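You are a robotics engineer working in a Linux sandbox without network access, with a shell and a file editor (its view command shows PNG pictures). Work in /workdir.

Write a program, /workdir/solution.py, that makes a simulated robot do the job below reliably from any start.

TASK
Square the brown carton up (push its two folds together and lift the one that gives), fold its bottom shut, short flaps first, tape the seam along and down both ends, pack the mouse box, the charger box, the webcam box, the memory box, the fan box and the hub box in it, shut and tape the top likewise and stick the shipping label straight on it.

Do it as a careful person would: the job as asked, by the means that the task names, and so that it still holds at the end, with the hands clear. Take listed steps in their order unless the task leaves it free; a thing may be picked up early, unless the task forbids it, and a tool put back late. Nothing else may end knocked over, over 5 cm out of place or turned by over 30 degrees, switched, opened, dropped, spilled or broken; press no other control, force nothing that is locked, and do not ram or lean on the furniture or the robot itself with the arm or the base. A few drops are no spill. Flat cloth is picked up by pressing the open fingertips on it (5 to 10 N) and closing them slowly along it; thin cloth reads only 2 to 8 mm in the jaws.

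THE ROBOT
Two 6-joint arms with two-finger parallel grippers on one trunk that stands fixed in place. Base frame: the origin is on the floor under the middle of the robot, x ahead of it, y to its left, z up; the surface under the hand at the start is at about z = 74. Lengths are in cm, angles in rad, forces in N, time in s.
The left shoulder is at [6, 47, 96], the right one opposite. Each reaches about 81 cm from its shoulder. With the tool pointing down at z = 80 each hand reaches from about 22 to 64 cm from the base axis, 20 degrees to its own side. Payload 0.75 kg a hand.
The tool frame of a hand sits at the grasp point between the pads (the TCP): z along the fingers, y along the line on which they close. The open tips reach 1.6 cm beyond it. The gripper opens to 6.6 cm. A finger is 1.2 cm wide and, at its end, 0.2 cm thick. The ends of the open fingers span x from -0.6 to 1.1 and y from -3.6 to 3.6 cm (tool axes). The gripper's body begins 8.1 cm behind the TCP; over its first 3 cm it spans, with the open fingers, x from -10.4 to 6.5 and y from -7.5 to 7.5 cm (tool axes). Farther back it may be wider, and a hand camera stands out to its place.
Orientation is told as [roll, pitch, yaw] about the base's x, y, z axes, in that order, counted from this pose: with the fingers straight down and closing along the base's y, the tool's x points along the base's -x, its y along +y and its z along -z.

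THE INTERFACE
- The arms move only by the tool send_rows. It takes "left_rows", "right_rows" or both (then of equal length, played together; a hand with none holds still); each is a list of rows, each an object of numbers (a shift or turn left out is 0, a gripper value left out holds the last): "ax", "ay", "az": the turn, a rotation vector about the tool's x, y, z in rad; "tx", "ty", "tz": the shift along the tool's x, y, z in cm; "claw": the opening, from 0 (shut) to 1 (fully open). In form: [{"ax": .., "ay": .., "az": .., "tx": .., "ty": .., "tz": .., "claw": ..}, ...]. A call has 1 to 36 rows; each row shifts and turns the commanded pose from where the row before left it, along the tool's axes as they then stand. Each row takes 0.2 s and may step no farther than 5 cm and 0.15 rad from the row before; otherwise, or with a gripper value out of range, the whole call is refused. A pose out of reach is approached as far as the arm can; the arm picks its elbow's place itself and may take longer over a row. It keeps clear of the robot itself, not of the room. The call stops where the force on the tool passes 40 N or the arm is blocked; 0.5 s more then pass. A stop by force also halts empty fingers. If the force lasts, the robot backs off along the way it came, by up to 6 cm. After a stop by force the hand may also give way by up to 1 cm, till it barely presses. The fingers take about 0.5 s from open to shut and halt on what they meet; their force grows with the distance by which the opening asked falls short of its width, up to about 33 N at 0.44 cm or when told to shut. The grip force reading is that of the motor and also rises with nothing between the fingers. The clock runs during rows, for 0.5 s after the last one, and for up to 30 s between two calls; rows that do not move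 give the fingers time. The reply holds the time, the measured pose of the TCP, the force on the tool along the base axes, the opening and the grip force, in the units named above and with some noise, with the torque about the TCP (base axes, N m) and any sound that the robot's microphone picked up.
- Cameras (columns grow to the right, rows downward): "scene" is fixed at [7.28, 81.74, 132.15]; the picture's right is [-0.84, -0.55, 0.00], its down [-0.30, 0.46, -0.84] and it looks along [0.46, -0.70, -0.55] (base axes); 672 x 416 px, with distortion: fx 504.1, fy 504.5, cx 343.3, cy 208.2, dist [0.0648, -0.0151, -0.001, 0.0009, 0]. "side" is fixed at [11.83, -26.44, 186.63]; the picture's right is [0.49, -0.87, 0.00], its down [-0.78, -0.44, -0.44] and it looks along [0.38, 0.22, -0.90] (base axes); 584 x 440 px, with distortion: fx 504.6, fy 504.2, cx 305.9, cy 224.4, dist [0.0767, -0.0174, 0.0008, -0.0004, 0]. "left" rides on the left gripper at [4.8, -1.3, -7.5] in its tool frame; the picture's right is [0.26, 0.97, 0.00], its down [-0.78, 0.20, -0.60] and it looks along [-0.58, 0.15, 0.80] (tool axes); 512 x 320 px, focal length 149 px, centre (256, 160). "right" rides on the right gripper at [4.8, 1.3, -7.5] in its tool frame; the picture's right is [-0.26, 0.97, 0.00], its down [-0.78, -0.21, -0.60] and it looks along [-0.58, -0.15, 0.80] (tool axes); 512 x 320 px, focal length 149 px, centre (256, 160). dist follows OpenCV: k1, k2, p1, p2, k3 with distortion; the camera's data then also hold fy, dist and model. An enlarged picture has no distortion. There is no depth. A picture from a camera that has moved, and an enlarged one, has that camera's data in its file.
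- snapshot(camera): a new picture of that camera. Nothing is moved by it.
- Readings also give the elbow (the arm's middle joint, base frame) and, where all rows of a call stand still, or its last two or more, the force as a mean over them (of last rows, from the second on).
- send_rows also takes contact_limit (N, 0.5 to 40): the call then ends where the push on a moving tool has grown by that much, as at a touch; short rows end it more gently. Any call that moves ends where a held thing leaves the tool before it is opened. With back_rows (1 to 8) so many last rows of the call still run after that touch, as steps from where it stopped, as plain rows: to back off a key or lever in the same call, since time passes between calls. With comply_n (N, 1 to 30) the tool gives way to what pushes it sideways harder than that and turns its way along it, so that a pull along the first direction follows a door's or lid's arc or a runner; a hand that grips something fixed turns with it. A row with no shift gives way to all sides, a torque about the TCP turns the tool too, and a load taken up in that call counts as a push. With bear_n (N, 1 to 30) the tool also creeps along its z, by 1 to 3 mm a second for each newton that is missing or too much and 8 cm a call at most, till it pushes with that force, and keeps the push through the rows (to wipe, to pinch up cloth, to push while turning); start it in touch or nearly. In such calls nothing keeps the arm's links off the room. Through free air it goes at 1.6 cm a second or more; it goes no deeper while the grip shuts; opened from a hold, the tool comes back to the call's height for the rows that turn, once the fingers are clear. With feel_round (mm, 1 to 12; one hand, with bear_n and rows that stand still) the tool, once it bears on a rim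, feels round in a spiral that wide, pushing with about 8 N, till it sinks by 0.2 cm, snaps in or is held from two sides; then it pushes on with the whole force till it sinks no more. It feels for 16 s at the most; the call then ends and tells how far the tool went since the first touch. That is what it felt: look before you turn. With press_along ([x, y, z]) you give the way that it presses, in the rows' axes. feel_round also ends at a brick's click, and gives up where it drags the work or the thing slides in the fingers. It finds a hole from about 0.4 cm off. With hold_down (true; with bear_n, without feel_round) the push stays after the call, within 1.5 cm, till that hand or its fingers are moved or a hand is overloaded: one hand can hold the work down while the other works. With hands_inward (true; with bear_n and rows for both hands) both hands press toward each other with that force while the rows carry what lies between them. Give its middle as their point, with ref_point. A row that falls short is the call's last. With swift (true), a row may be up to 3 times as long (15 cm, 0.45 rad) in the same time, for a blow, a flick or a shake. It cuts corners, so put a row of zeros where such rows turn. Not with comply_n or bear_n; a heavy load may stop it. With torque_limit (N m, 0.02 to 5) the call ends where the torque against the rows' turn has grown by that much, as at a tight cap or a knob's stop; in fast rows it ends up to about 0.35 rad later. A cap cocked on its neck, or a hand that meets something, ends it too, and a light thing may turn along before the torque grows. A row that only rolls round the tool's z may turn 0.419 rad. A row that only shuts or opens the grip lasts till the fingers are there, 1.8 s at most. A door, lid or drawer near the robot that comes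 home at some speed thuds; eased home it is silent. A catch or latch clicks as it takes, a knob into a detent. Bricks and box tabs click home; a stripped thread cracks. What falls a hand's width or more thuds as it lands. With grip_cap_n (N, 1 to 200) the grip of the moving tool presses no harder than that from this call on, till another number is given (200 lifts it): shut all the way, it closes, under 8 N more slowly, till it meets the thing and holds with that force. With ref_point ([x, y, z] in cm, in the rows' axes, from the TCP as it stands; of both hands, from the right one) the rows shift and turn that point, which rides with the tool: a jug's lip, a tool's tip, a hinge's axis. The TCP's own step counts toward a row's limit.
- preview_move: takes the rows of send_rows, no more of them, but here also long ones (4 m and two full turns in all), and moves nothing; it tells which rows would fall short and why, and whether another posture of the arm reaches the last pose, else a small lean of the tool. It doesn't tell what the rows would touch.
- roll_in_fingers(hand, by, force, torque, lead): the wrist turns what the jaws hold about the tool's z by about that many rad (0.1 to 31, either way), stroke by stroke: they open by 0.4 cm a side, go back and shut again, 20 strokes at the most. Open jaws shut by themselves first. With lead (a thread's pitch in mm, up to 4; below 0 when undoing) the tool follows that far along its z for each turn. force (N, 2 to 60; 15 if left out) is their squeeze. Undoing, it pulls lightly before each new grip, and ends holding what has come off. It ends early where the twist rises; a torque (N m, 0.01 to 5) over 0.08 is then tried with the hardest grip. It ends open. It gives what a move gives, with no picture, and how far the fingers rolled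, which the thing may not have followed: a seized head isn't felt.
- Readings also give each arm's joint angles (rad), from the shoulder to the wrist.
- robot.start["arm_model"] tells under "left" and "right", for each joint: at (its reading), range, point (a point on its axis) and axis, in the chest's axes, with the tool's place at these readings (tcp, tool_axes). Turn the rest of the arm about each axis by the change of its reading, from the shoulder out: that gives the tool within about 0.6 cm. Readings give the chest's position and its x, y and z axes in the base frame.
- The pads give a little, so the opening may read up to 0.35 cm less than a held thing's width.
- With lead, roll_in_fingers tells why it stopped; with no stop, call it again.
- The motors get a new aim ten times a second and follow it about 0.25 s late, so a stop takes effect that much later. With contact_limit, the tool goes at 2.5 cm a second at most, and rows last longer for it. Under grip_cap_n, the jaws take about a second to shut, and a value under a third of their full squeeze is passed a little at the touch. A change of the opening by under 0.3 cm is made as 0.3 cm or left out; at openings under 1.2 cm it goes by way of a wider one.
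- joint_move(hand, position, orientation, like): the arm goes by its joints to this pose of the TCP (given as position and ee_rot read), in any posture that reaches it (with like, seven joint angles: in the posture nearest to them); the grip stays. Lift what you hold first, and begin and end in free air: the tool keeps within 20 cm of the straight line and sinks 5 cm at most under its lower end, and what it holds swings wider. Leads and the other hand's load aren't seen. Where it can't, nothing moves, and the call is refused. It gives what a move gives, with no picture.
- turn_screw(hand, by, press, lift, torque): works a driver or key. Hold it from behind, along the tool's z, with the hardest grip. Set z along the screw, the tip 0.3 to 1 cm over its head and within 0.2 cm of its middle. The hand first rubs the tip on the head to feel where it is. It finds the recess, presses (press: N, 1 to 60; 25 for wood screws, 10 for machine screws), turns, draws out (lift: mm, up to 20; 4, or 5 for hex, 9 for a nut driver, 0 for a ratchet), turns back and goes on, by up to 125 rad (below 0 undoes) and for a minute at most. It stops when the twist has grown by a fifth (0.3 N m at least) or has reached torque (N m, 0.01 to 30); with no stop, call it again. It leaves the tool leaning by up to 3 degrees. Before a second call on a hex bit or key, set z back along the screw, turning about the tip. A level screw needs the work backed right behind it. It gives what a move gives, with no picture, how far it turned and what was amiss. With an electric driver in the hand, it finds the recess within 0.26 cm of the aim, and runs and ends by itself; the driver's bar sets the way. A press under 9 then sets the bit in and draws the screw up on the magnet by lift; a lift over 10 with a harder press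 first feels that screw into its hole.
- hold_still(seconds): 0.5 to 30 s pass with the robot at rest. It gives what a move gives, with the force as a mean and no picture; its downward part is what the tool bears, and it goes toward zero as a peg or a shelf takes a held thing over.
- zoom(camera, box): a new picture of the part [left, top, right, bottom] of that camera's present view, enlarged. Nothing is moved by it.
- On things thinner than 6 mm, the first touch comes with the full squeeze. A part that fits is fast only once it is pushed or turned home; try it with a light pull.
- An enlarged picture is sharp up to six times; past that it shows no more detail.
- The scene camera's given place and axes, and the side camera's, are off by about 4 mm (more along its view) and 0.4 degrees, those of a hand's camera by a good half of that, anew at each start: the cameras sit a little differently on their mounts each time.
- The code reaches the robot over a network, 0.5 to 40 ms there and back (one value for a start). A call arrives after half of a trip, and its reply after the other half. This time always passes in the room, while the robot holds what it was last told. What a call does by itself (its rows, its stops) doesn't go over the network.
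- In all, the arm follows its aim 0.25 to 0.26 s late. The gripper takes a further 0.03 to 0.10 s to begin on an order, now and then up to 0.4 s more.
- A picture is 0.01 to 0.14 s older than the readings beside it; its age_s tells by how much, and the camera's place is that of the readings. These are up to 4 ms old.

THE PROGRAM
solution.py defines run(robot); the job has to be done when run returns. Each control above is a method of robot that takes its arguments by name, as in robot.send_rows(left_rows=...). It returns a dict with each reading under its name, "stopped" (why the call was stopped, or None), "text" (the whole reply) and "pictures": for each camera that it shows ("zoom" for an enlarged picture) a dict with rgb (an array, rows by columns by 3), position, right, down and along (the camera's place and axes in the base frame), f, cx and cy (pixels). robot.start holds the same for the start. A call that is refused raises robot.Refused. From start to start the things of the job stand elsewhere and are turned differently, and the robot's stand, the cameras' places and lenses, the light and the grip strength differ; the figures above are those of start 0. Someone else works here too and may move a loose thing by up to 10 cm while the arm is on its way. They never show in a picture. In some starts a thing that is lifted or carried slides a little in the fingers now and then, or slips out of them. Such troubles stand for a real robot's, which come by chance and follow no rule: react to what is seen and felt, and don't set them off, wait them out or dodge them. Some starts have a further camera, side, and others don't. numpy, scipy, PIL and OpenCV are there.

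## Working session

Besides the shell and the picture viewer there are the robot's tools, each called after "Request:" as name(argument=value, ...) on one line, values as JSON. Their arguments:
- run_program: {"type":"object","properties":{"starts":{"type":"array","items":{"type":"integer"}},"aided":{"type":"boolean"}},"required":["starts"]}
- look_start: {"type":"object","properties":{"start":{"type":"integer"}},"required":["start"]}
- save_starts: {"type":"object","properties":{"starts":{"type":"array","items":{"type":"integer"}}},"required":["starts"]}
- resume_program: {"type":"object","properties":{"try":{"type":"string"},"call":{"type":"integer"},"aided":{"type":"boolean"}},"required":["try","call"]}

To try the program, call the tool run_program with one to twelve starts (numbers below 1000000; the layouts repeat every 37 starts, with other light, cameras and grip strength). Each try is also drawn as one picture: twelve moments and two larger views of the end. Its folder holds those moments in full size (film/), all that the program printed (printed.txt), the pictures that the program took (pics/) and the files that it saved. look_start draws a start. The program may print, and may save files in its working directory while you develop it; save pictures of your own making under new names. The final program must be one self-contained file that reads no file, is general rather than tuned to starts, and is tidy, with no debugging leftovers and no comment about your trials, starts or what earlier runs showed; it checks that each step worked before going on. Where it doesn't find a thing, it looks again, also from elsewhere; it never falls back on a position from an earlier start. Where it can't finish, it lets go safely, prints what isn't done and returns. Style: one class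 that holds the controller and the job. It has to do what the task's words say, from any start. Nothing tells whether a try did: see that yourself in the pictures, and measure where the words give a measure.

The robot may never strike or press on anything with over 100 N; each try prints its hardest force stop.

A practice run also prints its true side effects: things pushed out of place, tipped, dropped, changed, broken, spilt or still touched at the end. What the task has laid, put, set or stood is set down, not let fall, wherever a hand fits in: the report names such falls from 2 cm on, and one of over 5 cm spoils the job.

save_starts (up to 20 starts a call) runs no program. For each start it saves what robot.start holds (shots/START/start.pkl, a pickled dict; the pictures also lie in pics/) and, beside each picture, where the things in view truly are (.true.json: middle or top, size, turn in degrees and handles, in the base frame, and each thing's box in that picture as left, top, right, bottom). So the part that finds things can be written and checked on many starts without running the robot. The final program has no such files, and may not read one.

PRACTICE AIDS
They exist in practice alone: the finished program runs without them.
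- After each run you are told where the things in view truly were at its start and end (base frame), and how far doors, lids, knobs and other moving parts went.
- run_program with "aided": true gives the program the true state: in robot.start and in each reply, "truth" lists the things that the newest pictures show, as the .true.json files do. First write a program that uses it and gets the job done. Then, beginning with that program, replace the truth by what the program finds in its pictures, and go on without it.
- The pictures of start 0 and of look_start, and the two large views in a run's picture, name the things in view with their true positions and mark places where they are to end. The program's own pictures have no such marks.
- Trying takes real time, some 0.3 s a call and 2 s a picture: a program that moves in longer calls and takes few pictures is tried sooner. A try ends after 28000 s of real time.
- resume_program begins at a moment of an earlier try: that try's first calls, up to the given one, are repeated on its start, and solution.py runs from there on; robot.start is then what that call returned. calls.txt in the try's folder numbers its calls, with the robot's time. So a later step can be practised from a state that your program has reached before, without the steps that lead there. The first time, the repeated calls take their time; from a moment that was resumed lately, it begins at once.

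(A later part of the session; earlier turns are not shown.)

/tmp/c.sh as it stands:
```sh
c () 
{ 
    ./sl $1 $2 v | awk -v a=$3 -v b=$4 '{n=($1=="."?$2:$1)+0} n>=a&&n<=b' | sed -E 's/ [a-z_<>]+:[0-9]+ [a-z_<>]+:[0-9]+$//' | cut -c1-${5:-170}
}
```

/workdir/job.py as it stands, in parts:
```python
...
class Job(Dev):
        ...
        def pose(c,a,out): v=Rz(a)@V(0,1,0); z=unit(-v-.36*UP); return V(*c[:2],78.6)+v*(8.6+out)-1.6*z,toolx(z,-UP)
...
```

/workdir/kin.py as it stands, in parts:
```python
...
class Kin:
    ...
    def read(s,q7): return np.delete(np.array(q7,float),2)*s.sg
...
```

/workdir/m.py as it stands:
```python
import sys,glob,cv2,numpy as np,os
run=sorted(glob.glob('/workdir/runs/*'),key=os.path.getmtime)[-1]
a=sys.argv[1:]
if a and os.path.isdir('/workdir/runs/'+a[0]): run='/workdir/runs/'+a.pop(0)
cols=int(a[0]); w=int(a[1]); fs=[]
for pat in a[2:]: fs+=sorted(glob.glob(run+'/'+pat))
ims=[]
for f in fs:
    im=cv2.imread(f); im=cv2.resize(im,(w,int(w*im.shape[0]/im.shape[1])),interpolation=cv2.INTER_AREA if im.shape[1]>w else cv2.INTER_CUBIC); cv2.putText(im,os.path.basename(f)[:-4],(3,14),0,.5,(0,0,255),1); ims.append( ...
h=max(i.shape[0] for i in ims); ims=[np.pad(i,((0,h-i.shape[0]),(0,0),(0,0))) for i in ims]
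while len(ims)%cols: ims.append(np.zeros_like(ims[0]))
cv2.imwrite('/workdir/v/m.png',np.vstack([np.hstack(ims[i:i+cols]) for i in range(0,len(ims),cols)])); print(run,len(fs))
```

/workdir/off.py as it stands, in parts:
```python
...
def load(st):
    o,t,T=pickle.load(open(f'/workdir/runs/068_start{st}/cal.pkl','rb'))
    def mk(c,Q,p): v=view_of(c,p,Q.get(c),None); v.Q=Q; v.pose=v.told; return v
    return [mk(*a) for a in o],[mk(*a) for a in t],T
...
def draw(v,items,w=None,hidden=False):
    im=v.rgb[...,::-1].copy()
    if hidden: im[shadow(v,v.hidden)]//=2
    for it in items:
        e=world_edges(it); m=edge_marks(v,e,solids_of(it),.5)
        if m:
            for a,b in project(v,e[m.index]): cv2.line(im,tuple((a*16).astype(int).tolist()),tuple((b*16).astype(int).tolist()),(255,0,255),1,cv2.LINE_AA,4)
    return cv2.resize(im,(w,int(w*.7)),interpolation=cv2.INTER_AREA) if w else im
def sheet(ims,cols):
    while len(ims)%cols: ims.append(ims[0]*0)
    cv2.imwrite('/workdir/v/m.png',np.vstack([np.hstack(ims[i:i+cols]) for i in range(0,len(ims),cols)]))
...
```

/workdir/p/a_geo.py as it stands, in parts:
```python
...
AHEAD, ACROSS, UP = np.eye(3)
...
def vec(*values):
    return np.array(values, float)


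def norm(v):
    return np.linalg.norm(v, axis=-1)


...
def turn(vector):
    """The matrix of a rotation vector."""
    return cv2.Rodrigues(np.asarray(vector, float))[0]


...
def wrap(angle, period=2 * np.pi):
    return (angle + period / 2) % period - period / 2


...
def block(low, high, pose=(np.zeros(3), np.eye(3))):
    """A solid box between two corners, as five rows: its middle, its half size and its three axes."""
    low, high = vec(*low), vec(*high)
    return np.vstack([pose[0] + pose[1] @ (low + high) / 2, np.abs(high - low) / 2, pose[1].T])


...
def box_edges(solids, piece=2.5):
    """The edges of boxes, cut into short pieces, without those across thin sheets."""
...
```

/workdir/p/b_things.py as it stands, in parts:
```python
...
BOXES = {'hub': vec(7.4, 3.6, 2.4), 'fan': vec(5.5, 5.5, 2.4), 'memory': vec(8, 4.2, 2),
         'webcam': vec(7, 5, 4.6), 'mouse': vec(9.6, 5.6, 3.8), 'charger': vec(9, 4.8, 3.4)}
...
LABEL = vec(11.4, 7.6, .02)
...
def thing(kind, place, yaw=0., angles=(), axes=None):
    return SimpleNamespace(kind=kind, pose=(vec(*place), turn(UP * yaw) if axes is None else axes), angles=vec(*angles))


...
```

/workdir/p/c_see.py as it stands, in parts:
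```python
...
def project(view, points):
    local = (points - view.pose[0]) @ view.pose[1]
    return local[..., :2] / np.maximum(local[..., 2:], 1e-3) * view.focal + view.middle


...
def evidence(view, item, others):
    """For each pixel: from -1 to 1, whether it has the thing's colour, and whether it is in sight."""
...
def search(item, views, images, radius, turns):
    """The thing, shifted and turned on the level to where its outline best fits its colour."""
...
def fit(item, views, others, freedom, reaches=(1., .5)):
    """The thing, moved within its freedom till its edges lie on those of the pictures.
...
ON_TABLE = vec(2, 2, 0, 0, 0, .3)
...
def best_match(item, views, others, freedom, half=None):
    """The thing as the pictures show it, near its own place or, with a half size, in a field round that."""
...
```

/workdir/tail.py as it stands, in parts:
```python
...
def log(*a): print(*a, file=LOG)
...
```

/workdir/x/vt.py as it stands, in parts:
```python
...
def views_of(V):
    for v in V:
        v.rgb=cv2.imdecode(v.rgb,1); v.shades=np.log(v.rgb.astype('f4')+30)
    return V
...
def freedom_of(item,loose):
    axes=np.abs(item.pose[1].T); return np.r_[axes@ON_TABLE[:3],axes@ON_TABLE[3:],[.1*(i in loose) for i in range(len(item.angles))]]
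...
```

View /workdir/v/m.png

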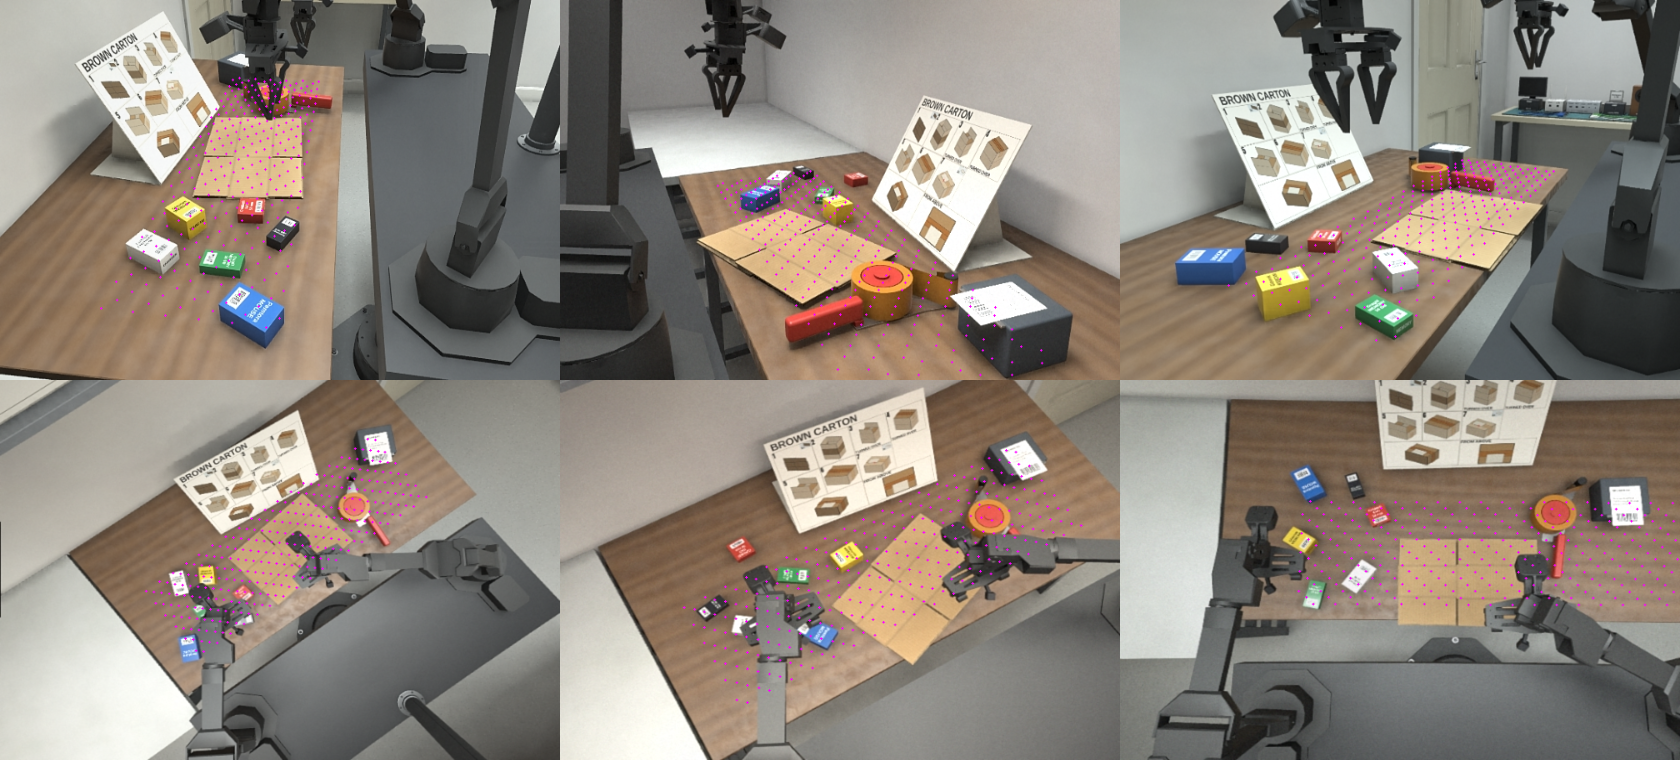

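```bash
cd /workdir && cat > x/fd.py <<'E'
from off import *
from x.vt import views_of,freedom_of
name,item,V,a,others,T=pickle.load(open(sys.argv[1],'rb')); V=views_of(V)
m=best_match(item,V,others,freedom_of(item,()),a[0]); print(m.pose[0],m.quality,m.colour)
ims=[]
for mk in m.marks[0]:
    v=mk.view; im=draw(v,[m]); c=project(v,m.pose[0]-3*UP); r=int(14*v.focal/norm(m.pose[0]-v.pose[0])); x,y=c.astype(int)
    im=np.pad(im,((r,r),(r,r),(0,0)))[max(0,y):y+2*r,max(0,x):x+2*r]
    if im.size: ims.append(cv2.resize(im,(380,380))); print(v.camera,len(mk.index),end='; ')
sheet(ims[:8],4)
E
./px fd runs/088_start18/f0060_feeder.pkl; grep -h "feeder.*survey" runs/08[3-8]*/log.txt | cut -c1-90
```

```text
[ 54.07 -50.28  81.5 ] 0.5741187252450108 0.6287813567445983
scene 9; scene 9; side 63; left 15; left 30; right 15; right 62; right 52; right 60; right 3;    52 spot feeder feeder [ 47.12 -50.9   81.5 ] yaw 7.3 q0.87 c0.71 moved 6.9 | err [ 0.12
   52 spot feeder feeder [ 57.79 -41.26  81.5 ] yaw 16.3 q0.76 c0.78 moved 7.5 | err [0.49
   52 spot feeder feeder [ 61.33 -44.17  81.5 ] yaw -13.4 q0.72 c0.77 moved 9.5 | err [-0.
   122 spot feeder feeder [ 61.29 -44.14  81.5 ] yaw -13.8 q0.69 c0.76 moved 9.5 | err [-0
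   52 spot feeder feeder [ 48.76 -55.66  81.5 ] yaw 4.5 q0.84 c0.83 moved 10.2 | err [-0.1
   52 spot feeder feeder [ 53.09 -42.32  81.5 ] yaw 0.0 q0.77 c0.77 moved 3.8 | err [-0.41
   52 spot feeder feeder [ 47.06 -50.81  81.5 ] yaw 7.1 q0.85 c0.78 moved 6.9 | err [ 0.06
   52 spot feeder feeder [ 57.75 -41.26  81.5 ] yaw 16.4 q0.77 c0.79 moved 7.5 | err [0.45
   52 spot feeder feeder [ 61.26 -44.22  81.5 ] yaw -13.9 q0.72 c0.78 moved 9.4 | err [-0.
   124 spot feeder feeder [ 61.3  -44.25  81.5 ] yaw -14.4 q0.70 c0.83 moved 9.5 | err [-0
   52 spot feeder feeder [ 43.42 -33.02  81.5 ] yaw -16.6 q0.70 c0.78 moved 15.6 | err [ 0
   52 spot feeder feeder [ 48.8  -55.59  81.5 ] yaw 4.5 q0.85 c0.82 moved 10.1 | err [-0.1
   52 spot feeder feeder [ 47.05 -32.48  81.5 ] yaw 5.6 q0.82 c0.73 moved 14.4 | err [-0.2
   52 spot feeder feeder [ 47.09 -50.92  81.5 ] yaw 7.2 q0.85 c0.76 moved 7.0 | err [ 0.09
   52 spot feeder feeder [ 43.99 -37.25  81.5 ] yaw -18.6 q0.88 c0.62 moved 11.9 | err [0.
   52 spot feeder feeder [ 57.77 -41.25  81.5 ] yaw 16.4 q0.79 c0.80 moved 7.5 | err [0.47
   52 spot feeder feeder [ 61.26 -44.12  81.5 ] yaw -13.5 q0.72 c0.81 moved 9.4 | err [-0.
   52 spot feeder feeder [ 43.43 -33.05  81.5 ] yaw -16.6 q0.72 c0.78 moved 15.5 | err [ 0
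   52 spot feeder feeder [ 48.76 -55.67  81.5 ] yaw 4.3 q0.83 c0.82 moved 10.2 | err [-0.1
   52 spot feeder feeder [ 53.75 -37.9   81.5 ] yaw 0.2 q0.73 c0.76 moved 8.3 | err [ 0.25
   52 spot feeder feeder [ 47.04 -32.41  81.5 ] yaw 5.5 q0.82 c0.75 moved 14.5 | err [-0.2
   60 spot feeder feeder [ 61.88 -37.63  81.5 ] yaw 1.1 q0.76 c0.78 moved 12.9 | err [-0.5
   60 spot feeder feeder [ 57.78 -37.69  81.5 ] yaw -7.2 q0.85 c0.86 moved 10.1 | err [0.3
   60 spot feeder feeder [ 58.8  -50.45  81.5 ] yaw -26.9 q0.71 c0.82 moved 8.1 | err [-0.
   60 spot feeder feeder [ 57.44 -50.25  81.5 ] yaw -5.1 q0.77 c0.86 moved 6.9 | err [-0.2
   60 MISS feeder feeder [ 54.06 -50.28  81.5 ] yaw 36.1 q0.58 c0.63 moved 4.8 | err [-0.0
ERROR 0 60 RuntimeError('the feeder is not to be seen') ['survey:1216']
   128 MISS feeder feeder [ 54.04 -50.21  81.5 ] yaw 35.6 q0.60 c0.64 moved 4.7 | err [-0.
ERROR 0 128 RuntimeError('the feeder is not to be seen') ['survey:1216']
   196 MISS feeder feeder [ 54.08 -50.25  81.5 ] yaw 35.5 q0.55 c0.55 moved 4.7 | err [-0.
ERROR 0 196 RuntimeError('the feeder is not to be seen') ['survey:1216']
   264 MISS feeder feeder [ 54.08 -50.26  81.5 ] yaw 35.8 q0.56 c0.53 moved 4.7 | err [-0.
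ERROR 0 264 RuntimeError('the feeder is not to be seen') ['survey:1216']
   60 spot feeder feeder [ 47.39 -41.03  81.5 ] yaw 27.1 q0.73 c0.70 moved 6.8 | err [ 0.3
   60 spot feeder feeder [ 62.25 -38.27  81.5 ] yaw -10.8 q0.76 c0.79 moved 12.8 | err [-0
   60 spot feeder feeder [ 53.4  -52.65  81.5 ] yaw -0.1 q0.74 c0.70 moved 6.8 | err [-0.1
```

View /workdir/v/m.png

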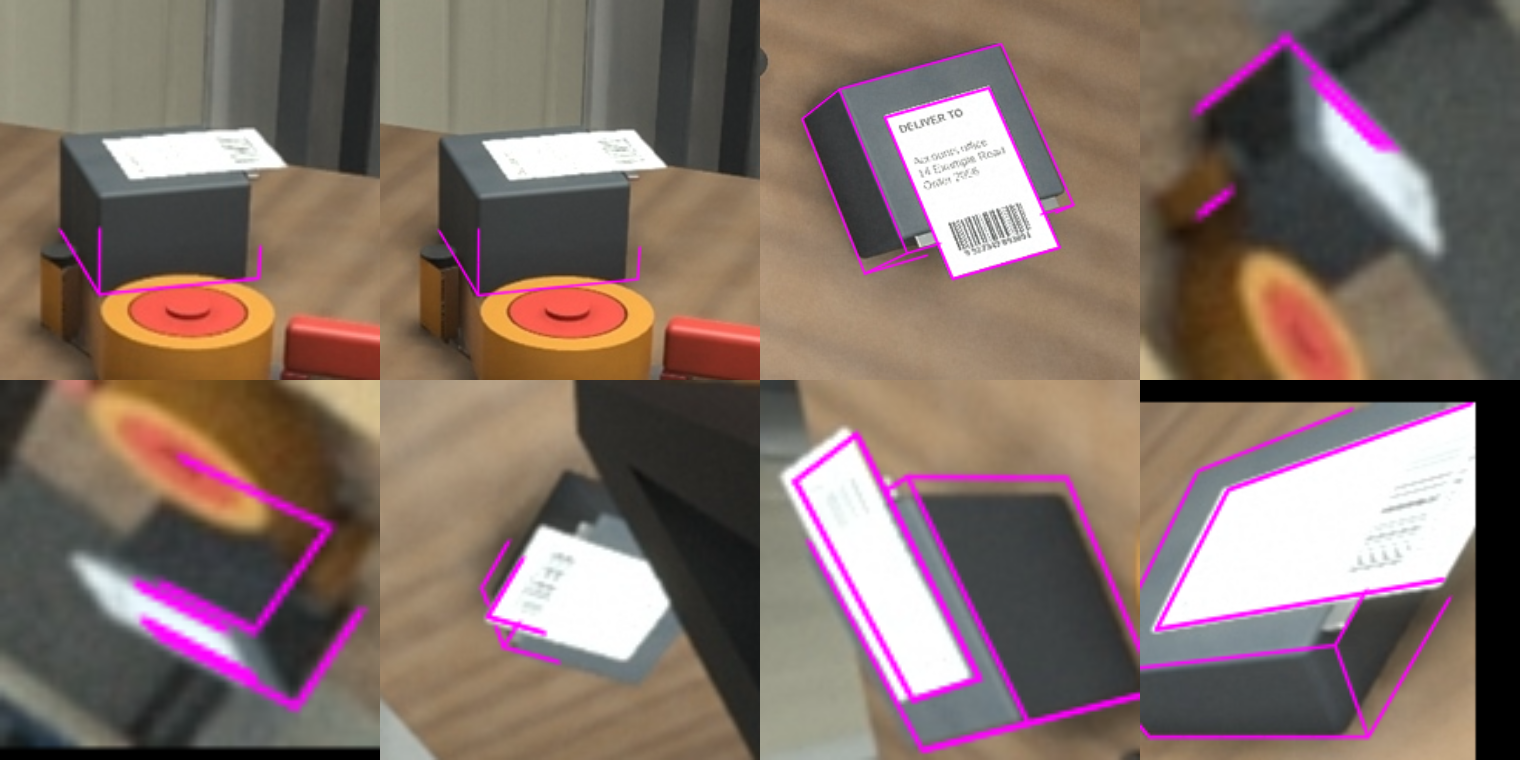

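```bash
cd /workdir && cat > x/fd2.py <<'E'
from off import *
import off
from x.vt import views_of,freedom_of
fs=['runs/088_start18/f0060_feeder.pkl']+[sorted(glob.glob(d+'/f*_feeder.pkl'))[0] for d in glob.glob('runs/08[3-8]_*') if glob.glob(d+'/f*_feeder.pkl') and 'start18' not in d]
old=off.shape
D=[]
for f in fs:
    name,item,V,a,others,T=pickle.load(open(f,'rb')); V=views_of(V); t=T['shipping label']
    it=thing('feeder',t['centre'],np.radians(t['yaw']+90)); D.append((it,V,others))
def score(p):
    def sh(kind,angles):
        s=np.array([block(-LABEL/2,LABEL/2),block((p[0],-p[2],-7.5),(p[1],p[2],p[3]))]); return s,box_edges(s),s[:1]
    off.shape=sh
    return [fit(it,V,o,ON_TABLE).quality for it,V,o in D]
p=np.array([-3.3,8.4,5.95,-.1]); print(len(D),np.round(score(p),2))
for _ in range(2):
  for i in range(4):
    c=p[i]+np.array([-.4,-.2,-.1,0,.1,.2,.4,.7,1,1.3]); r=[np.mean(score(np.r_[p[:i],x,p[i+1:]])) for x in c]; p[i]=c[np.argmax(r)]; print(i,np.round(r,2),p)
print(np.round(score(p),2))
E
./px fd2
```

```text
21 [0.59 0.89 0.85 0.89 0.94 0.9  0.9  0.84 0.89 0.92 0.87 0.9  0.86 0.9  0.88 0.9  0.84 0.85 0.92 0.87 0.89]
0 [0.86 0.87 0.87 0.87 0.88 0.88 0.89 0.92 0.94 0.9 ] [-2.3   8.4   5.95 -0.1 ]
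1 [0.87 0.93 0.94 0.94 0.93 0.89 0.84 0.83 0.83 0.82] [-2.3   8.4   5.95 -0.1 ]
2 [0.82 0.91 0.93 0.94 0.91 0.87 0.82 0.79 0.77 0.76] [-2.3   8.4   5.95 -0.1 ]
3 [0.92 0.94 0.94 0.94 0.91 0.84 0.8  0.73 0.67 0.64] [-2.3   8.4   5.95 -0.2 ]
0 [0.91 0.94 0.94 0.94 0.94 0.93 0.89 0.88 0.87 0.87] [-2.3   8.4   5.95 -0.2 ]
1 [0.86 0.93 0.94 0.94 0.94 0.92 0.86 0.85 0.84 0.83] [-2.3   8.4   5.95 -0.2 ]
2 [0.82 0.91 0.93 0.94 0.93 0.88 0.83 0.79 0.77 0.75] [-2.3   8.4   5.95 -0.2 ]
3 [0.9  0.92 0.94 0.94 0.94 0.91 0.83 0.75 0.69 0.65] [-2.3   8.4   5.95 -0.2 ]
[0.59 0.98 0.96 0.97 1.   1.   0.97 0.88 0.95 0.97 0.99 0.96 0.97 0.95 0.95 0.95 0.97 0.94 0.98 0.96 0.95]
```

```bash
cd /workdir && ./sl 088_start22 8 | cut -c1-200 | head -30; grep -n "ERROR\|STOPPED" runs/088_start22/log.txt | cut -c1-220
```

```text
STEP 8 pack the hub box call 438 t 699 real 486
 443 spot hub hub [56.31 51.4 75.2] yaw 62.9 q1.00 c0.23 moved 0.1 | err [0.01 -0.1 0.] -0.1 tilt 0 | hover:1155 close_in:1163 take_box:1311
 447 spot hub hub [56.43 51.62 75.2] yaw 62.3 q0.95 c0.10 moved 0.3 | err [0.13 0.12 0.] -0.7 tilt 0 | close_in:1166 take_box:1311 pack:1378
 STOPPED 450 stopped in row 3 (left hand): the held thing left the tool; the commanded pose is now the measured one
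ERROR 8 450 RuntimeError('the arm stopped short (stopped in row 3 (left hand): the held thing left the tool; the commanded pose is now the measured one)') ['pack:1378', 'take_box:1325', 'move:980']
RECOVER 450
 456 MISS hub hub [54.79 46.47 75.2] yaw 79.3 q0.78 c0.27 moved 5.1 | err [0.89 -0.23 0.] 17.3 tilt 0 | <genexpr>:1145 find_fallen:1146 free_hand:1932
 456 spot hub hub [53.63 46.36 76.1] yaw 60.0 q0.89 c0.23 moved 5.6 | err [-0.27 -0.34 0.9] -2.0 tilt 0 | <genexpr>:1145 find_fallen:1146 free_hand:1932
 456 spot hub hub [41.91 74.98 78.4] yaw 75.5 q1.00 c0.07 moved 27.6 | err [-11.99 28.28 3.2] 13.5 tilt 0 | <genexpr>:1145 find_fallen:1146 free_hand:1932
 456 spot hub hub [70.53 56.5 79.7] yaw -0.5 q0.97 c0.26 moved 15.3 | err [16.63 9.8 4.5] 27.5 tilt 0 | <genexpr>:1145 find_fallen:1146 free_hand:1932
 463 spot carton crate [37.76 6.06 79.2] yaw -0.4 [-1. 1. -1. -88. -89.] q0.97 c0.48 moved 0.0 | err [-0.01 -0.09 0.] -0.4 bat=-89 baw=91 | recover:1940 recover:2071 <genexpr>:1955
STEP 8 pack the hub box call 463 t 733 real 504
 467 MISS hub hub [70.82 56.54 79.7] yaw 7.9 q0.42 c0.02 moved 0.3 | err [16.92 9.84 4.5] 35.9 tilt 0 | hover:1155 close_in:1163 take_box:1311
 470 MISS hub hub [52.24 45.61 79.7] yaw 59.4 q0.63 c0.31 moved 21.3 | err [-1.66 -1.09 4.5] -2.6 tilt 0 | hover:1155 close_in:1163 take_box:1311
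 513 MISS hub hub [26.3 52.59 79.7] yaw -2.7 q0.62 c0.02 moved 44.4 | err [-27.6 5.89 4.5] 25.3 tilt 0 | hover:1155 close_in:1163 take_box:1311
ERROR 8 513 RuntimeError('the hub is not to be seen') ['pack:1376', 'move_box:1352', 'take_box:1311', 'close_in:1163', 'hover:1155', 'find:1132']
RECOVER 513
 522 spot carton crate [37.76 6.05 79.2] yaw -0.4 [-1. 1. -0. -88. -89.] q0.97 c0.49 moved 0.0 | err [-0. -0.1 0.] -0.4 bat=-89 | recover:1940 recover:2071 <genexpr>:1955
STEP 8 pack the hub box call 522 t 830 real 552
 526 MISS hub hub [72.63 56.73 79.7] yaw -0.8 q0.57 c0.19 moved 2.1 | err [18.73 10.03 4.5] 27.2 tilt 0 | hover:1155 close_in:1163 take_box:1311
 529 MISS hub hub [52.05 45.31 79.7] yaw 61.7 q0.66 c0.34 moved 21.6 | err [-1.85 -1.39 4.5] -0.3 tilt 0 | hover:1155 close_in:1163 take_box:1311
 572 MISS hub hub [76.17 90.07 79.7] yaw 69.0 q0.55 c0.25 moved 34.0 | err [22.27 43.37 4.5] 7.0 tilt 0 | hover:1155 close_in:1163 take_box:1311
ERROR 8 572 RuntimeError('the hub is not to be seen') ['pack:1376', 'move_box:1352', 'take_box:1311', 'close_in:1163', 'hover:1155', 'find:1132']
RECOVER 572
 581 spot carton crate [37.75 6.05 79.2] yaw -0.4 [-1. 1. -0. -88. -89.] q0.97 c0.49 moved 0.0 | err [-0.01 -0.1 0.] -0.4 bat=-89 | recover:1940 recover:2071 <genexpr>:1955
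STEP 8 pack the hub box call 581 t 928 real 600
 585 MISS hub hub [72.89 56.77 79.7] yaw -0.3 q0.55 c0.22 moved 2.4 | err [18.99 10.07 4.5] 27.7 tilt 0 | hover:1155 close_in:1163 take_box:1311
 588 MISS hub hub [52.04 45.31 79.7] yaw 61.4 q0.66 c0.34 moved 21.6 | err [-1.86 -1.39 4.5] -0.6 tilt 0 | hover:1155 close_in:1163 take_box:1311
 631 MISS hub hub [73.43 82.9 79.7] yaw 69.1 q0.55 c0.19 moved 26.6 | err [19.53 36.2 4.5] 7.1 tilt 0 | hover:1155 close_in:1163 take_box:1311
ERROR 8 631 RuntimeError('the hub is not to be seen') ['pack:1376', 'move_box:1352', 'take_box:1311', 'close_in:1163', 'hover:1155', 'find:1132']
81:ERROR 1 131 RuntimeError('the webcam box is not in the fingers') ['make_room:1361', 'move_box:1352', 'take_box:1321']
122:  STOPPED 185 stopped in row 9 (right hand): the force on the tool passed its limit at 40 N (the readings are from after the stop); the commanded pose is now the measured one
124:ERROR 2 185 RuntimeError('the arm stopped short (stopped in row 9 (right hand): the force on the tool passed its limit at 40 N (the readings are from after the stop); the commanded pose is now the measured one)') ['s
327:  STOPPED 450 stopped in row 3 (left hand): the held thing left the tool; the commanded pose is now the measured one
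329:ERROR 8 450 RuntimeError('the arm stopped short (stopped in row 3 (left hand): the held thing left the tool; the commanded pose is now the measured one)') ['pack:1378', 'take_box:1325', 'move:980']
361:ERROR 8 513 RuntimeError('the hub is not to be seen') ['pack:1376', 'move_box:1352', 'take_box:1311', 'close_in:1163', 'hover:1155', 'find:1132']
389:ERROR 8 572 RuntimeError('the hub is not to be seen') ['pack:1376', 'move_box:1352', 'take_box:1311', 'close_in:1163', 'hover:1155', 'find:1132']
417:ERROR 8 631 RuntimeError('the hub is not to be seen') ['pack:1376', 'move_box:1352', 'take_box:1311', 'close_in:1163', 'hover:1155', 'find:1132']
```

```bash
cd /workdir && cat > x/ev.py <<'E'
"""./px ev PKL...: pictures and evidence"""
from off import *
from x.vt import views_of
rows=[]
for f in sys.argv[1:]:
    name,item,V,a,others,T=pickle.load(open(f,'rb')); V=views_of(V)
    r=[]
    for v in V[:3]:
        e=evidence(v,item,others); r+=[cv2.resize(v.rgb[...,::-1],(280,215)),cv2.resize(np.dstack([((e[...,0]+1)*127).astype('u1')]*3),(280,215))]
    while len(r)<6: r.append(r[0]*0)
    rows.append(np.hstack(r))
cv2.imwrite('v/m.png',np.vstack(rows))
E
./px ev runs/088_start22/f0443_hub.pkl runs/088_start22/f0447_hub.pkl runs/088_start22/f0456_hub.pkl runs/088_start22/f0470_hub.pkl; grep -h "held thing left" -B1 runs/08[3-8]*/log.txt | cut -c1-170
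```

```text
    . 279 t464 r [ 51.2  -5.6 108. ] lag[ 0.1 -0.1  0.5] F[ 0.  1. -2.] w2.18 T0.09 h-3.6 roll:1703 tape_end:1719 tape_seam:1766
  STOPPED 280 stopped in row 2 (right hand): the held thing left the tool; the commanded pose is now the measured one
    . 280 t466 r [ 51.3  -5.5 107.3] lag[0. 0. 0.] F[ 1. -0. -1.] w0.00 T0.02 h-4.2 settle:942 tape_end:1720 tape_seam:1766
ERROR 5 280 RuntimeError('the arm stopped short (stopped in row 2 (right hand): the held thing left the tool; the commanded pose is now the measured one)') ['tape_seam:17
--
    . 106 t170 l [33.2 36.2 84.1] lag[ 0.   0.1 -0.1] F[-1.  0. -4.] w5.66 take_box:1296 move_box:1323 make_room:1332
  STOPPED 107 stopped in row 1 (left hand): the held thing left the tool; the commanded pose is now the measured one
    . 107 t172 l [33.6 36.2 84.4] lag[0. 0. 0.] F[-0.  0. -1.] w0.00 travel:1034 approach:1043 set_box_down:1308
ERROR 1 107 RuntimeError('the arm stopped short (stopped in row 1 (left hand): the held thing left the tool; the commanded pose is now the measured one)') ['make_room:133
--
    . 95 t158 l [59.  19.8 83. ] lag[-0.3 -0.1 -0.4] F[-1.  1. -3.] w3.23 take_box:1325 move_box:1352 make_room:1361
  STOPPED 96 stopped in row 1 (left hand): the held thing left the tool; the commanded pose is now the measured one
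    . 96 t159 l [59.  19.9 83.3] lag[0. 0. 0.] F[-9.  4. -1.] w0.00 travel:1051 approach:1062 set_box_down:1337
ERROR 1 96 RuntimeError('the arm stopped short (stopped in row 1 (left hand): the held thing left the tool; the commanded pose is now the measured one)') ['make_room:1361
--
    . 449 t714 l [55.4 49.6 76.8] lag[0.1 0.1 0.1] F[ 3. -0.  9.] w3.49 grip:920 take_box:1317 pack:1378
  STOPPED 450 stopped in row 3 (left hand): the held thing left the tool; the commanded pose is now the measured one
    . 450 t716 l [55.2 49.6 83.9] lag[0. 0. 0.] F[-5.  0. -1.] w0.00 take_box:1325 pack:1378
ERROR 8 450 RuntimeError('the arm stopped short (stopped in row 3 (left hand): the held thing left the tool; the commanded pose is now the measured one)') ['pack:1378', '
```

View /workdir/v/m.png

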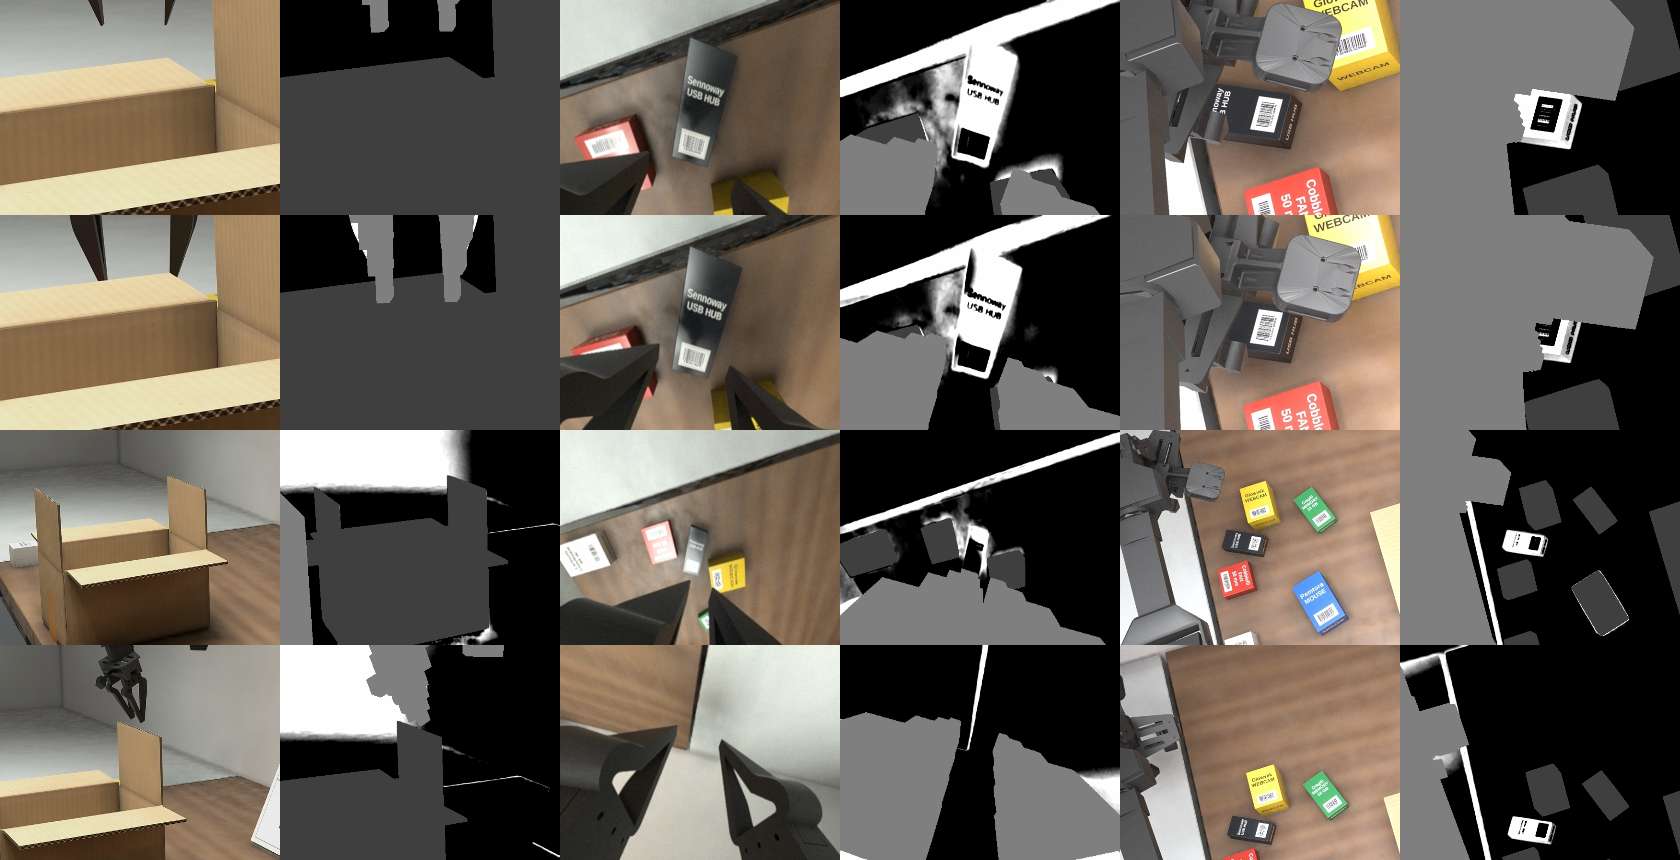

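```bash
cd /workdir && cat > x/inb.py <<'E'
"""true places of the boxes in the carton, at each gauge of a run"""
from off import *
for d in sorted(glob.glob('runs/'+sys.argv[1])):
  print(d)
  for f in sorted(glob.glob(d+'/f*_held.pkl')):
    name,item,V,a,others,T=pickle.load(open(f,'rb'))
    if name not in sys.argv[2:]: continue
    c=T['brown carton inside'] if 'brown carton inside' in T else None
    w=T['brown carton']; y=np.radians(wrap(w['yaw'],180)); R=turn(UP*y)
    W=[T[k]['centre'] for k in T if 'wall' in k]
    s=''
    ctr=vec(*w['centre']); ctr=ctr+R@vec(0,8.15,0)*np.sign((item.pose[0]-ctr)@R[:,1])
    for n in BOXES:
        t=T[n+' box']; p=(vec(*t['centre'])-ctr)@R
        if abs(p[1])<9: s+=' %s (%.1f %.1f %.1f) %.0f t%s|'%(n[:3],p[0],p[1],t['centre'][2]-74-BOXES[n][2]/2,wrap(t['yaw']-np.degrees(y),90),t.get('tilt'))
    print('  ',f[-13:-9],s)
E
./px inb '08[68]_*' mouse charger; python3 m.py 088_start10 1 1400 f0536_held.jpg
```

```text
runs/086_start0
runs/086_start19
   0564  hub (5.6 3.3 0.7) -3 t0| fan (6.7 -3.4 0.7) 0 t0| mem (-6.7 -1.7 0.7) 0 t0| web (-0.1 4.6 0.7) 4 t0| mou (-0.0 -1.5 16.1) 0 t0|
   0594  hub (5.6 3.3 0.7) -3 t0| fan (6.7 -3.4 0.7) 0 t0| mem (-6.7 -1.7 0.7) 0 t0| web (-0.1 4.6 0.7) 4 t0| mou (0.1 -3.1 0.4) 0 t0| cha (0.0 -2.5 16.3) 1 t0|
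runs/086_start2
runs/086_start3
   0566  hub (5.5 3.5 0.7) 2 t0| fan (6.9 -4.0 0.7) 1 t0| mem (-6.4 -1.7 0.7) 1 t0| web (0.0 4.7 0.7) 5 t0| mou (-0.1 -1.6 16.3) 1 t0|
   0598  hub (5.6 3.7 0.7) 2 t0| fan (6.9 -3.8 0.7) 2 t0| mem (-6.5 -1.5 0.7) 2 t0| web (0.0 5.6 0.7) 0 t0| mou (-0.3 -1.9 0.4) 0 t0| cha (0.2 -2.3 16.4) 0 t0|
runs/086_start30
runs/086_start5
runs/086_start6
runs/086_start9
   0541  hub (6.0 3.2 0.7) 4 t0| fan (6.9 -4.0 0.7) -1 t0| mem (-6.1 -1.7 0.7) -1 t0| web (0.2 4.7 0.7) 1 t0| mou (0.1 -1.9 15.9) 0 t0|
   0574  hub (5.9 3.2 0.7) 4 t0| fan (6.8 -3.9 0.7) -1 t0| mem (-6.2 -1.6 0.7) 0 t0| web (-0.0 4.7 0.7) 1 t0| mou (-0.1 -3.2 0.4) 0 t0| cha (0.1 -3.1 16.3) 1 t0|
runs/088_start10
   0536  hub (5.7 3.2 0.7) -3 t0| fan (6.6 -4.1 0.7) -2 t0| mem (-6.5 -1.6 0.7) 3 t0| web (-0.3 4.5 0.7) 6 t0| mou (-0.2 -1.8 15.9) 0 t0|
   0580  hub (5.8 3.3 0.7) -3 t0| fan (6.6 -3.9 0.7) -2 t0| mem (-6.4 -1.6 0.7) 3 t0| web (-0.2 5.0 0.7) 6 t0| mou (-0.3 -1.9 16.0) 0 t0|
   0613  hub (5.8 3.2 0.7) -3 t0| fan (6.6 -4.0 0.7) -2 t0| mem (-6.4 -1.7 0.7) 3 t0| web (-0.2 5.1 0.7) 5 t0| mou (-0.2 -2.5 0.4) 1 t0| cha (-0.2 -2.4 16.6) 0 t1|
runs/088_start12
   0539  hub (5.5 3.5 0.7) -1 t0| fan (6.5 -3.6 0.7) 2 t0| mem (-6.4 -1.5 0.7) -2 t0| web (-0.2 4.5 0.7) 7 t0| mou (-0.3 -1.6 16.0) 0 t1|
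   0575  hub (5.7 3.6 0.7) -2 t0| fan (6.6 -3.6 0.7) 2 t0| mem (-6.3 -1.5 0.7) -2 t0| web (-0.1 5.6 0.7) 0 t0| mou (-0.3 -1.6 16.0) 0 t0|
   0605  hub (5.7 3.6 0.7) -2 t0| fan (6.6 -3.6 0.7) 2 t0| mem (-6.3 -1.5 0.7) -2 t0| web (-0.1 5.6 0.7) 0 t0| mou (-0.2 -2.9 0.4) 0 t0| cha (-0.3 -2.6 16.6) 0 t0|
runs/088_start14
runs/088_start17
   0580  hub (5.6 3.3 0.7) -2 t0| fan (7.0 -3.8 0.7) 0 t0| mem (-6.3 -1.4 0.7) 3 t0| web (-0.1 4.6 1.6) 4 t25| mou (-0.1 -1.9 15.8) 0 t1|
   0610  hub (5.6 3.4 0.7) -1 t0| fan (7.0 -3.8 0.7) 1 t0| mem (-6.5 -1.3 0.7) 4 t0| web (0.1 5.5 0.5) 0 t3| mou (-0.2 -1.8 0.4) 1 t0| cha (-0.0 -2.4 16.6) 0 t0|
runs/088_start18
runs/088_start20
runs/088_start21
   0539  hub (5.7 3.3 0.7) 3 t0| fan (6.5 -3.8 0.7) -2 t0| mem (-6.7 -1.7 0.7) 1 t0| web (0.1 4.7 0.7) 3 t0| mou (-0.2 -1.8 16.6) 0 t0|
   0568  hub (5.7 3.4 0.7) 3 t0| fan (6.5 -3.7 0.7) -1 t0| mem (-6.7 -1.6 0.7) 1 t0| web (0.1 5.1 0.7) 0 t0| mou (-0.3 -2.2 0.4) 1 t0| cha (-0.2 -2.3 15.5) 0 t5|
runs/088_start22
/workdir/runs/088_start10 1
```

View /workdir/runs/088_start10/f0536_held.jpg

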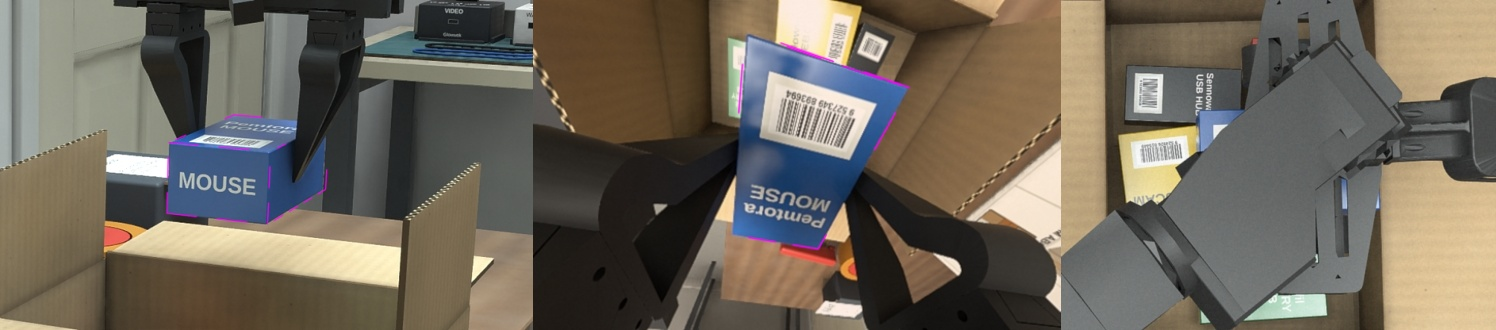

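```bash
cd /workdir && cat > x/jam.py <<'E'
from off import *
import re
for d in sorted(glob.glob('runs/08[3-9]_*')+glob.glob('runs/09*')):
    L=open(d+'/log.txt').read(); m=re.search(r'STEP 5 .* call (\d+)',L)
    if not m: continue
    n=int(m.group(1)); fs=[f for f in sorted(glob.glob(d+'/f*_carton.pkl')) if int(f[-15:-11])>n][:2]
    s=''
    for f in fs:
        T=pickle.load(open(f,'rb'))[-1]
        g=lambda k:T.get('brown carton '+k,{}).get('now',np.nan)
        s+=' | wall %.1f short %.1f %.1f long %.1f %.1f'%(g('left wall'),g('left bottom flap'),g('right bottom flap'),g('back bottom flap'),g('front bottom flap'))
    print(d[5:].ljust(12),s, 'ERR' if re.search(r'ERROR 5 .*close_long',L) else '')
print([k for k in T if 'carton' in k]); print(T['brown carton left bottom flap'], T['brown carton left wall'])
E
./px jam; . /tmp/c.sh; ./sl 088_start20 5 v | head -24 | cut -c1-200
```

```text
083_start8    | wall 87.6 short 85.4 85.2 long -0.2 0.0 | wall 89.5 short 90.0 90.0 long 88.5 90.3 
085_start30   | wall 87.6 short 85.8 85.1 long -0.2 -0.1 | wall 89.5 short 90.0 90.0 long 88.6 90.3 
085_start9    | wall 87.9 short 86.7 85.3 long 0.5 -0.0 | wall 89.3 short 90.0 90.0 long 88.4 90.3 
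086_start19   | wall 87.6 short 86.0 84.9 long 0.2 -0.4 | wall 89.6 short 90.0 90.0 long 88.2 90.3 
086_start2    | wall 87.6 short 85.2 84.9 long 0.2 0.0 | wall 89.7 short 90.0 90.0 long 88.5 90.3 
086_start3    | wall 87.6 short 86.3 85.1 long 0.2 0.0 | wall 89.4 short 90.0 90.0 long 88.7 90.3 
086_start5    | wall 88.4 short 85.2 85.6 long -1.3 0.0 | wall 87.7 short 85.5 88.7 long 45.4 1.4 ERR
086_start6    | wall 87.6 short 86.1 85.2 long -1.2 0.0 | wall 89.5 short 90.0 90.0 long 88.2 90.3 
086_start9    | wall 87.6 short 85.0 85.1 long 0.3 -0.0 | wall 89.5 short 90.0 90.0 long 89.1 90.3 
088_start10   | wall 88.1 short 86.9 85.8 long 0.3 0.0 | wall 89.0 short 90.0 90.0 long 88.1 90.3 
088_start12   | wall 87.6 short 85.9 85.7 long -0.3 0.1 | wall 89.3 short 90.0 90.0 long 88.2 90.3 
088_start17   | wall 89.1 short 85.8 86.1 long -1.2 0.0 | wall 89.5 short 90.0 90.0 long 88.3 90.3 
088_start20   | wall 87.6 short 85.7 85.7 long 0.3 0.0 | wall 87.7 short 86.5 88.6 long 42.9 3.4 ERR
088_start21   | wall 88.4 short 86.3 86.0 long -0.3 -0.0 | wall 89.3 short 90.0 90.0 long 88.3 90.3 
088_start22   | wall 88.5 short 86.3 85.8 long 0.1 -0.0 | wall 89.3 short 90.0 90.0 long 88.4 90.3 
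['brown carton inside', 'brown carton back bottom flap', 'brown carton back wall', 'brown carton front bottom flap', 'brown carton right bottom flap', 'brown carton left bottom flap', 'brown carton right wall', 'brown carton left wall', 'brown carton back top flap', 'brown carton', 'brown carton left top flap', 'brown carton front top flap', 'brown carton right top flap', 'carton leaflet']
{'name': 'brown carton left bottom flap', 'centre': [31.0, -6.0, 91.8], 'handles': [[34.2, -3.5, 91.8]], 'moves': 'turns', 'axis': [0.01, 1.0, 0.0], 'pivot': [26.9, -6.0, 91.8], 'now': 90.0, 'shut_open': [90.0, 0.0]} {'name': 'brown carton left wall', 'centre': [26.9, -6.0, 87.1], 'moves': 'turns', 'axis': [0.0, 0.0, 1.0], 'pivot': [27.2, 2.0, 87.1], 'now': 89.3, 'shut_open': [90.0, 0.0]}
STEP 5 shut and tape the bottom call 255 t 429 real 314
 . 256 t433 l [35.5 8.3 105.8] lag[-0.2 0.2 -0.2] F[-5. 4. -0.] w0.00 travel:1051 approach:1062 hover:1154
 . 257 t436 r [35.5 -18.9 106.1] lag[-0. -0. 0.] F[0. -0. 2.] w0.00 travel:1051 approach:1062 hover:1154
 261 spot carton tube [37.57 -5.29 87.1] yaw -0.2 [2. 86. 95. 0. 0.] q0.89 c0.77 moved 0.1 | err [0.35 0.07 0.] -0.2 bab=0 baw=92 frb=0 frt=1 leb=86 lew=88 rib=86 riw=88 | hover:1155 close_long_flaps:
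 . 262 t439 l [35.6 5.7 98.] lag[0. -0. -0.] F[1. -0. 2.] w0.00 r [35.5 -16.3 98.2] lag[0. -0. 0.1] F[2. -0. 3.] w0.00 close_long_flaps:1587 tape_seam:1805
 . 263 t442 l [36. -1.9 94.2] lag[0.4 0.1 1.6] F[-7. 20. 16.] w0.00 r [35.9 -10.1 93.1] lag[0.3 -0.1 1.5] F[-7. -18. 19.] w0.00 close_long_flaps:1589 tape_seam:1805
 STOPPED 264 stopped in row 7 (left hand): the force on the tool passed its limit at 40 N (the readings are from after the stop); the commanded pose is now the measured one
 . 264 t444 l [37.6 -2.9 94.1] lag[0. 0. 0.] F[3. -0. 6.] w0.00 close_long_flaps:1590 tape_seam:1805
ERROR 5 264 RuntimeError('the arm stopped short (stopped in row 7 (left hand): the force on the tool passed its limit at 40 N (the readings are from after the stop); the commanded pose is now the meas
RECOVER 264
 . 265 t445 l [37.3 1.3 98.] lag[-0.2 0.1 1.2] F[5. -6. -0.] w0.00 back_off:1915 free_hand:1930 recover:1937
 . 266 t447 l [37.1 5.6 104.4] lag[-0.3 0.2 0.9] F[2. -2. -2.] w0.00 back_off:1915 free_hand:1930 recover:1937
 . 267 t449 r [36.8 -15.2 96.3] lag[1.3 -1.1 2.] F[6. 3. -2.] w0.00 back_off:1915 free_hand:1930 recover:1937
 . 268 t450 r [36.4 -19.6 102.9] lag[0.9 -1.3 1.9] F[0. 1. -5.] w0.00 back_off:1915 free_hand:1930 recover:1937
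 . 269 t454 l [28.5 54. 106.8] lag[-0.1 0. 0.1] F[5. 0. 1.] w0.00 travel:1051 park:1066 recover:1938
 . 271 t458 r [28.2 -55.2 107.2] lag[-0.4 -1.1 0.6] F[1. -0. -4.] w0.00 travel:1051 park:1066 recover:1938
 273 MISS carton tube [39.72 -2.28 87.1] yaw -17.6 [-1. 87. 91. -1. 2.] q0.39 c0.39 moved 3.7 | err [-0.19 -2.59 0.] -14.6 bab=43 baw=92 frb=3 frt=1 leb=86 lew=88 rib=89 riw=88 | recover:1940 recover:
 275 spot carton tube [38.59 0.68 87.1] yaw -3.0 [2. 89. 87. 42. 4.] q0.92 c0.70 moved 6.1 | err [0.3 0.06 0.] 0.0 bab=43 frb=3 frt=1 leb=86 lew=88 rib=89 riw=88 | recover:1940 recover:2071 <genexpr>:
STEP 5 shut and tape the bottom call 275 t 458 real 344
 . 276 t472 l [37.3 14.2 106.3] lag[-0. -0.1 0.2] F[-4. 4. -3.] w0.00 travel:1051 approach:1062 hover:1154
 . 277 t476 r [36.7 -14. 108.] lag[0.8 -1.2 2.] F[-5. -3. -2.] w0.00 travel:1051 approach:1062 hover:1154
 281 spot carton tube [38.56 0.72 87.1] yaw -3.0 [2. 89. 87. 42. 4.] q0.91 c0.75 moved 0.1 | err [0.27 0.1 0.] 0.0 bab=43 bat=2 baw=92 frb=3 leb=86 lew=88 rib=89 riw=88 | hover:1155 close_long_flaps:1
 . 282 t478 l [37.1 11.8 98.] lag[-0. -0.1 -0.] F[1. 0. 3.] w0.00 r [37.1 -11.3 100.4] lag[1.1 -1.1 2.4] F[2. -0. 2.] w0.00 close_long_flaps:1587 tape_seam:1805
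 . 283 t479 r [36.3 -10.4 98.5] lag[0.3 -0.2 0.5] F[1. 0. 2.] w0.00 settle:948 close_long_flaps:1588 tape_seam:1805
```

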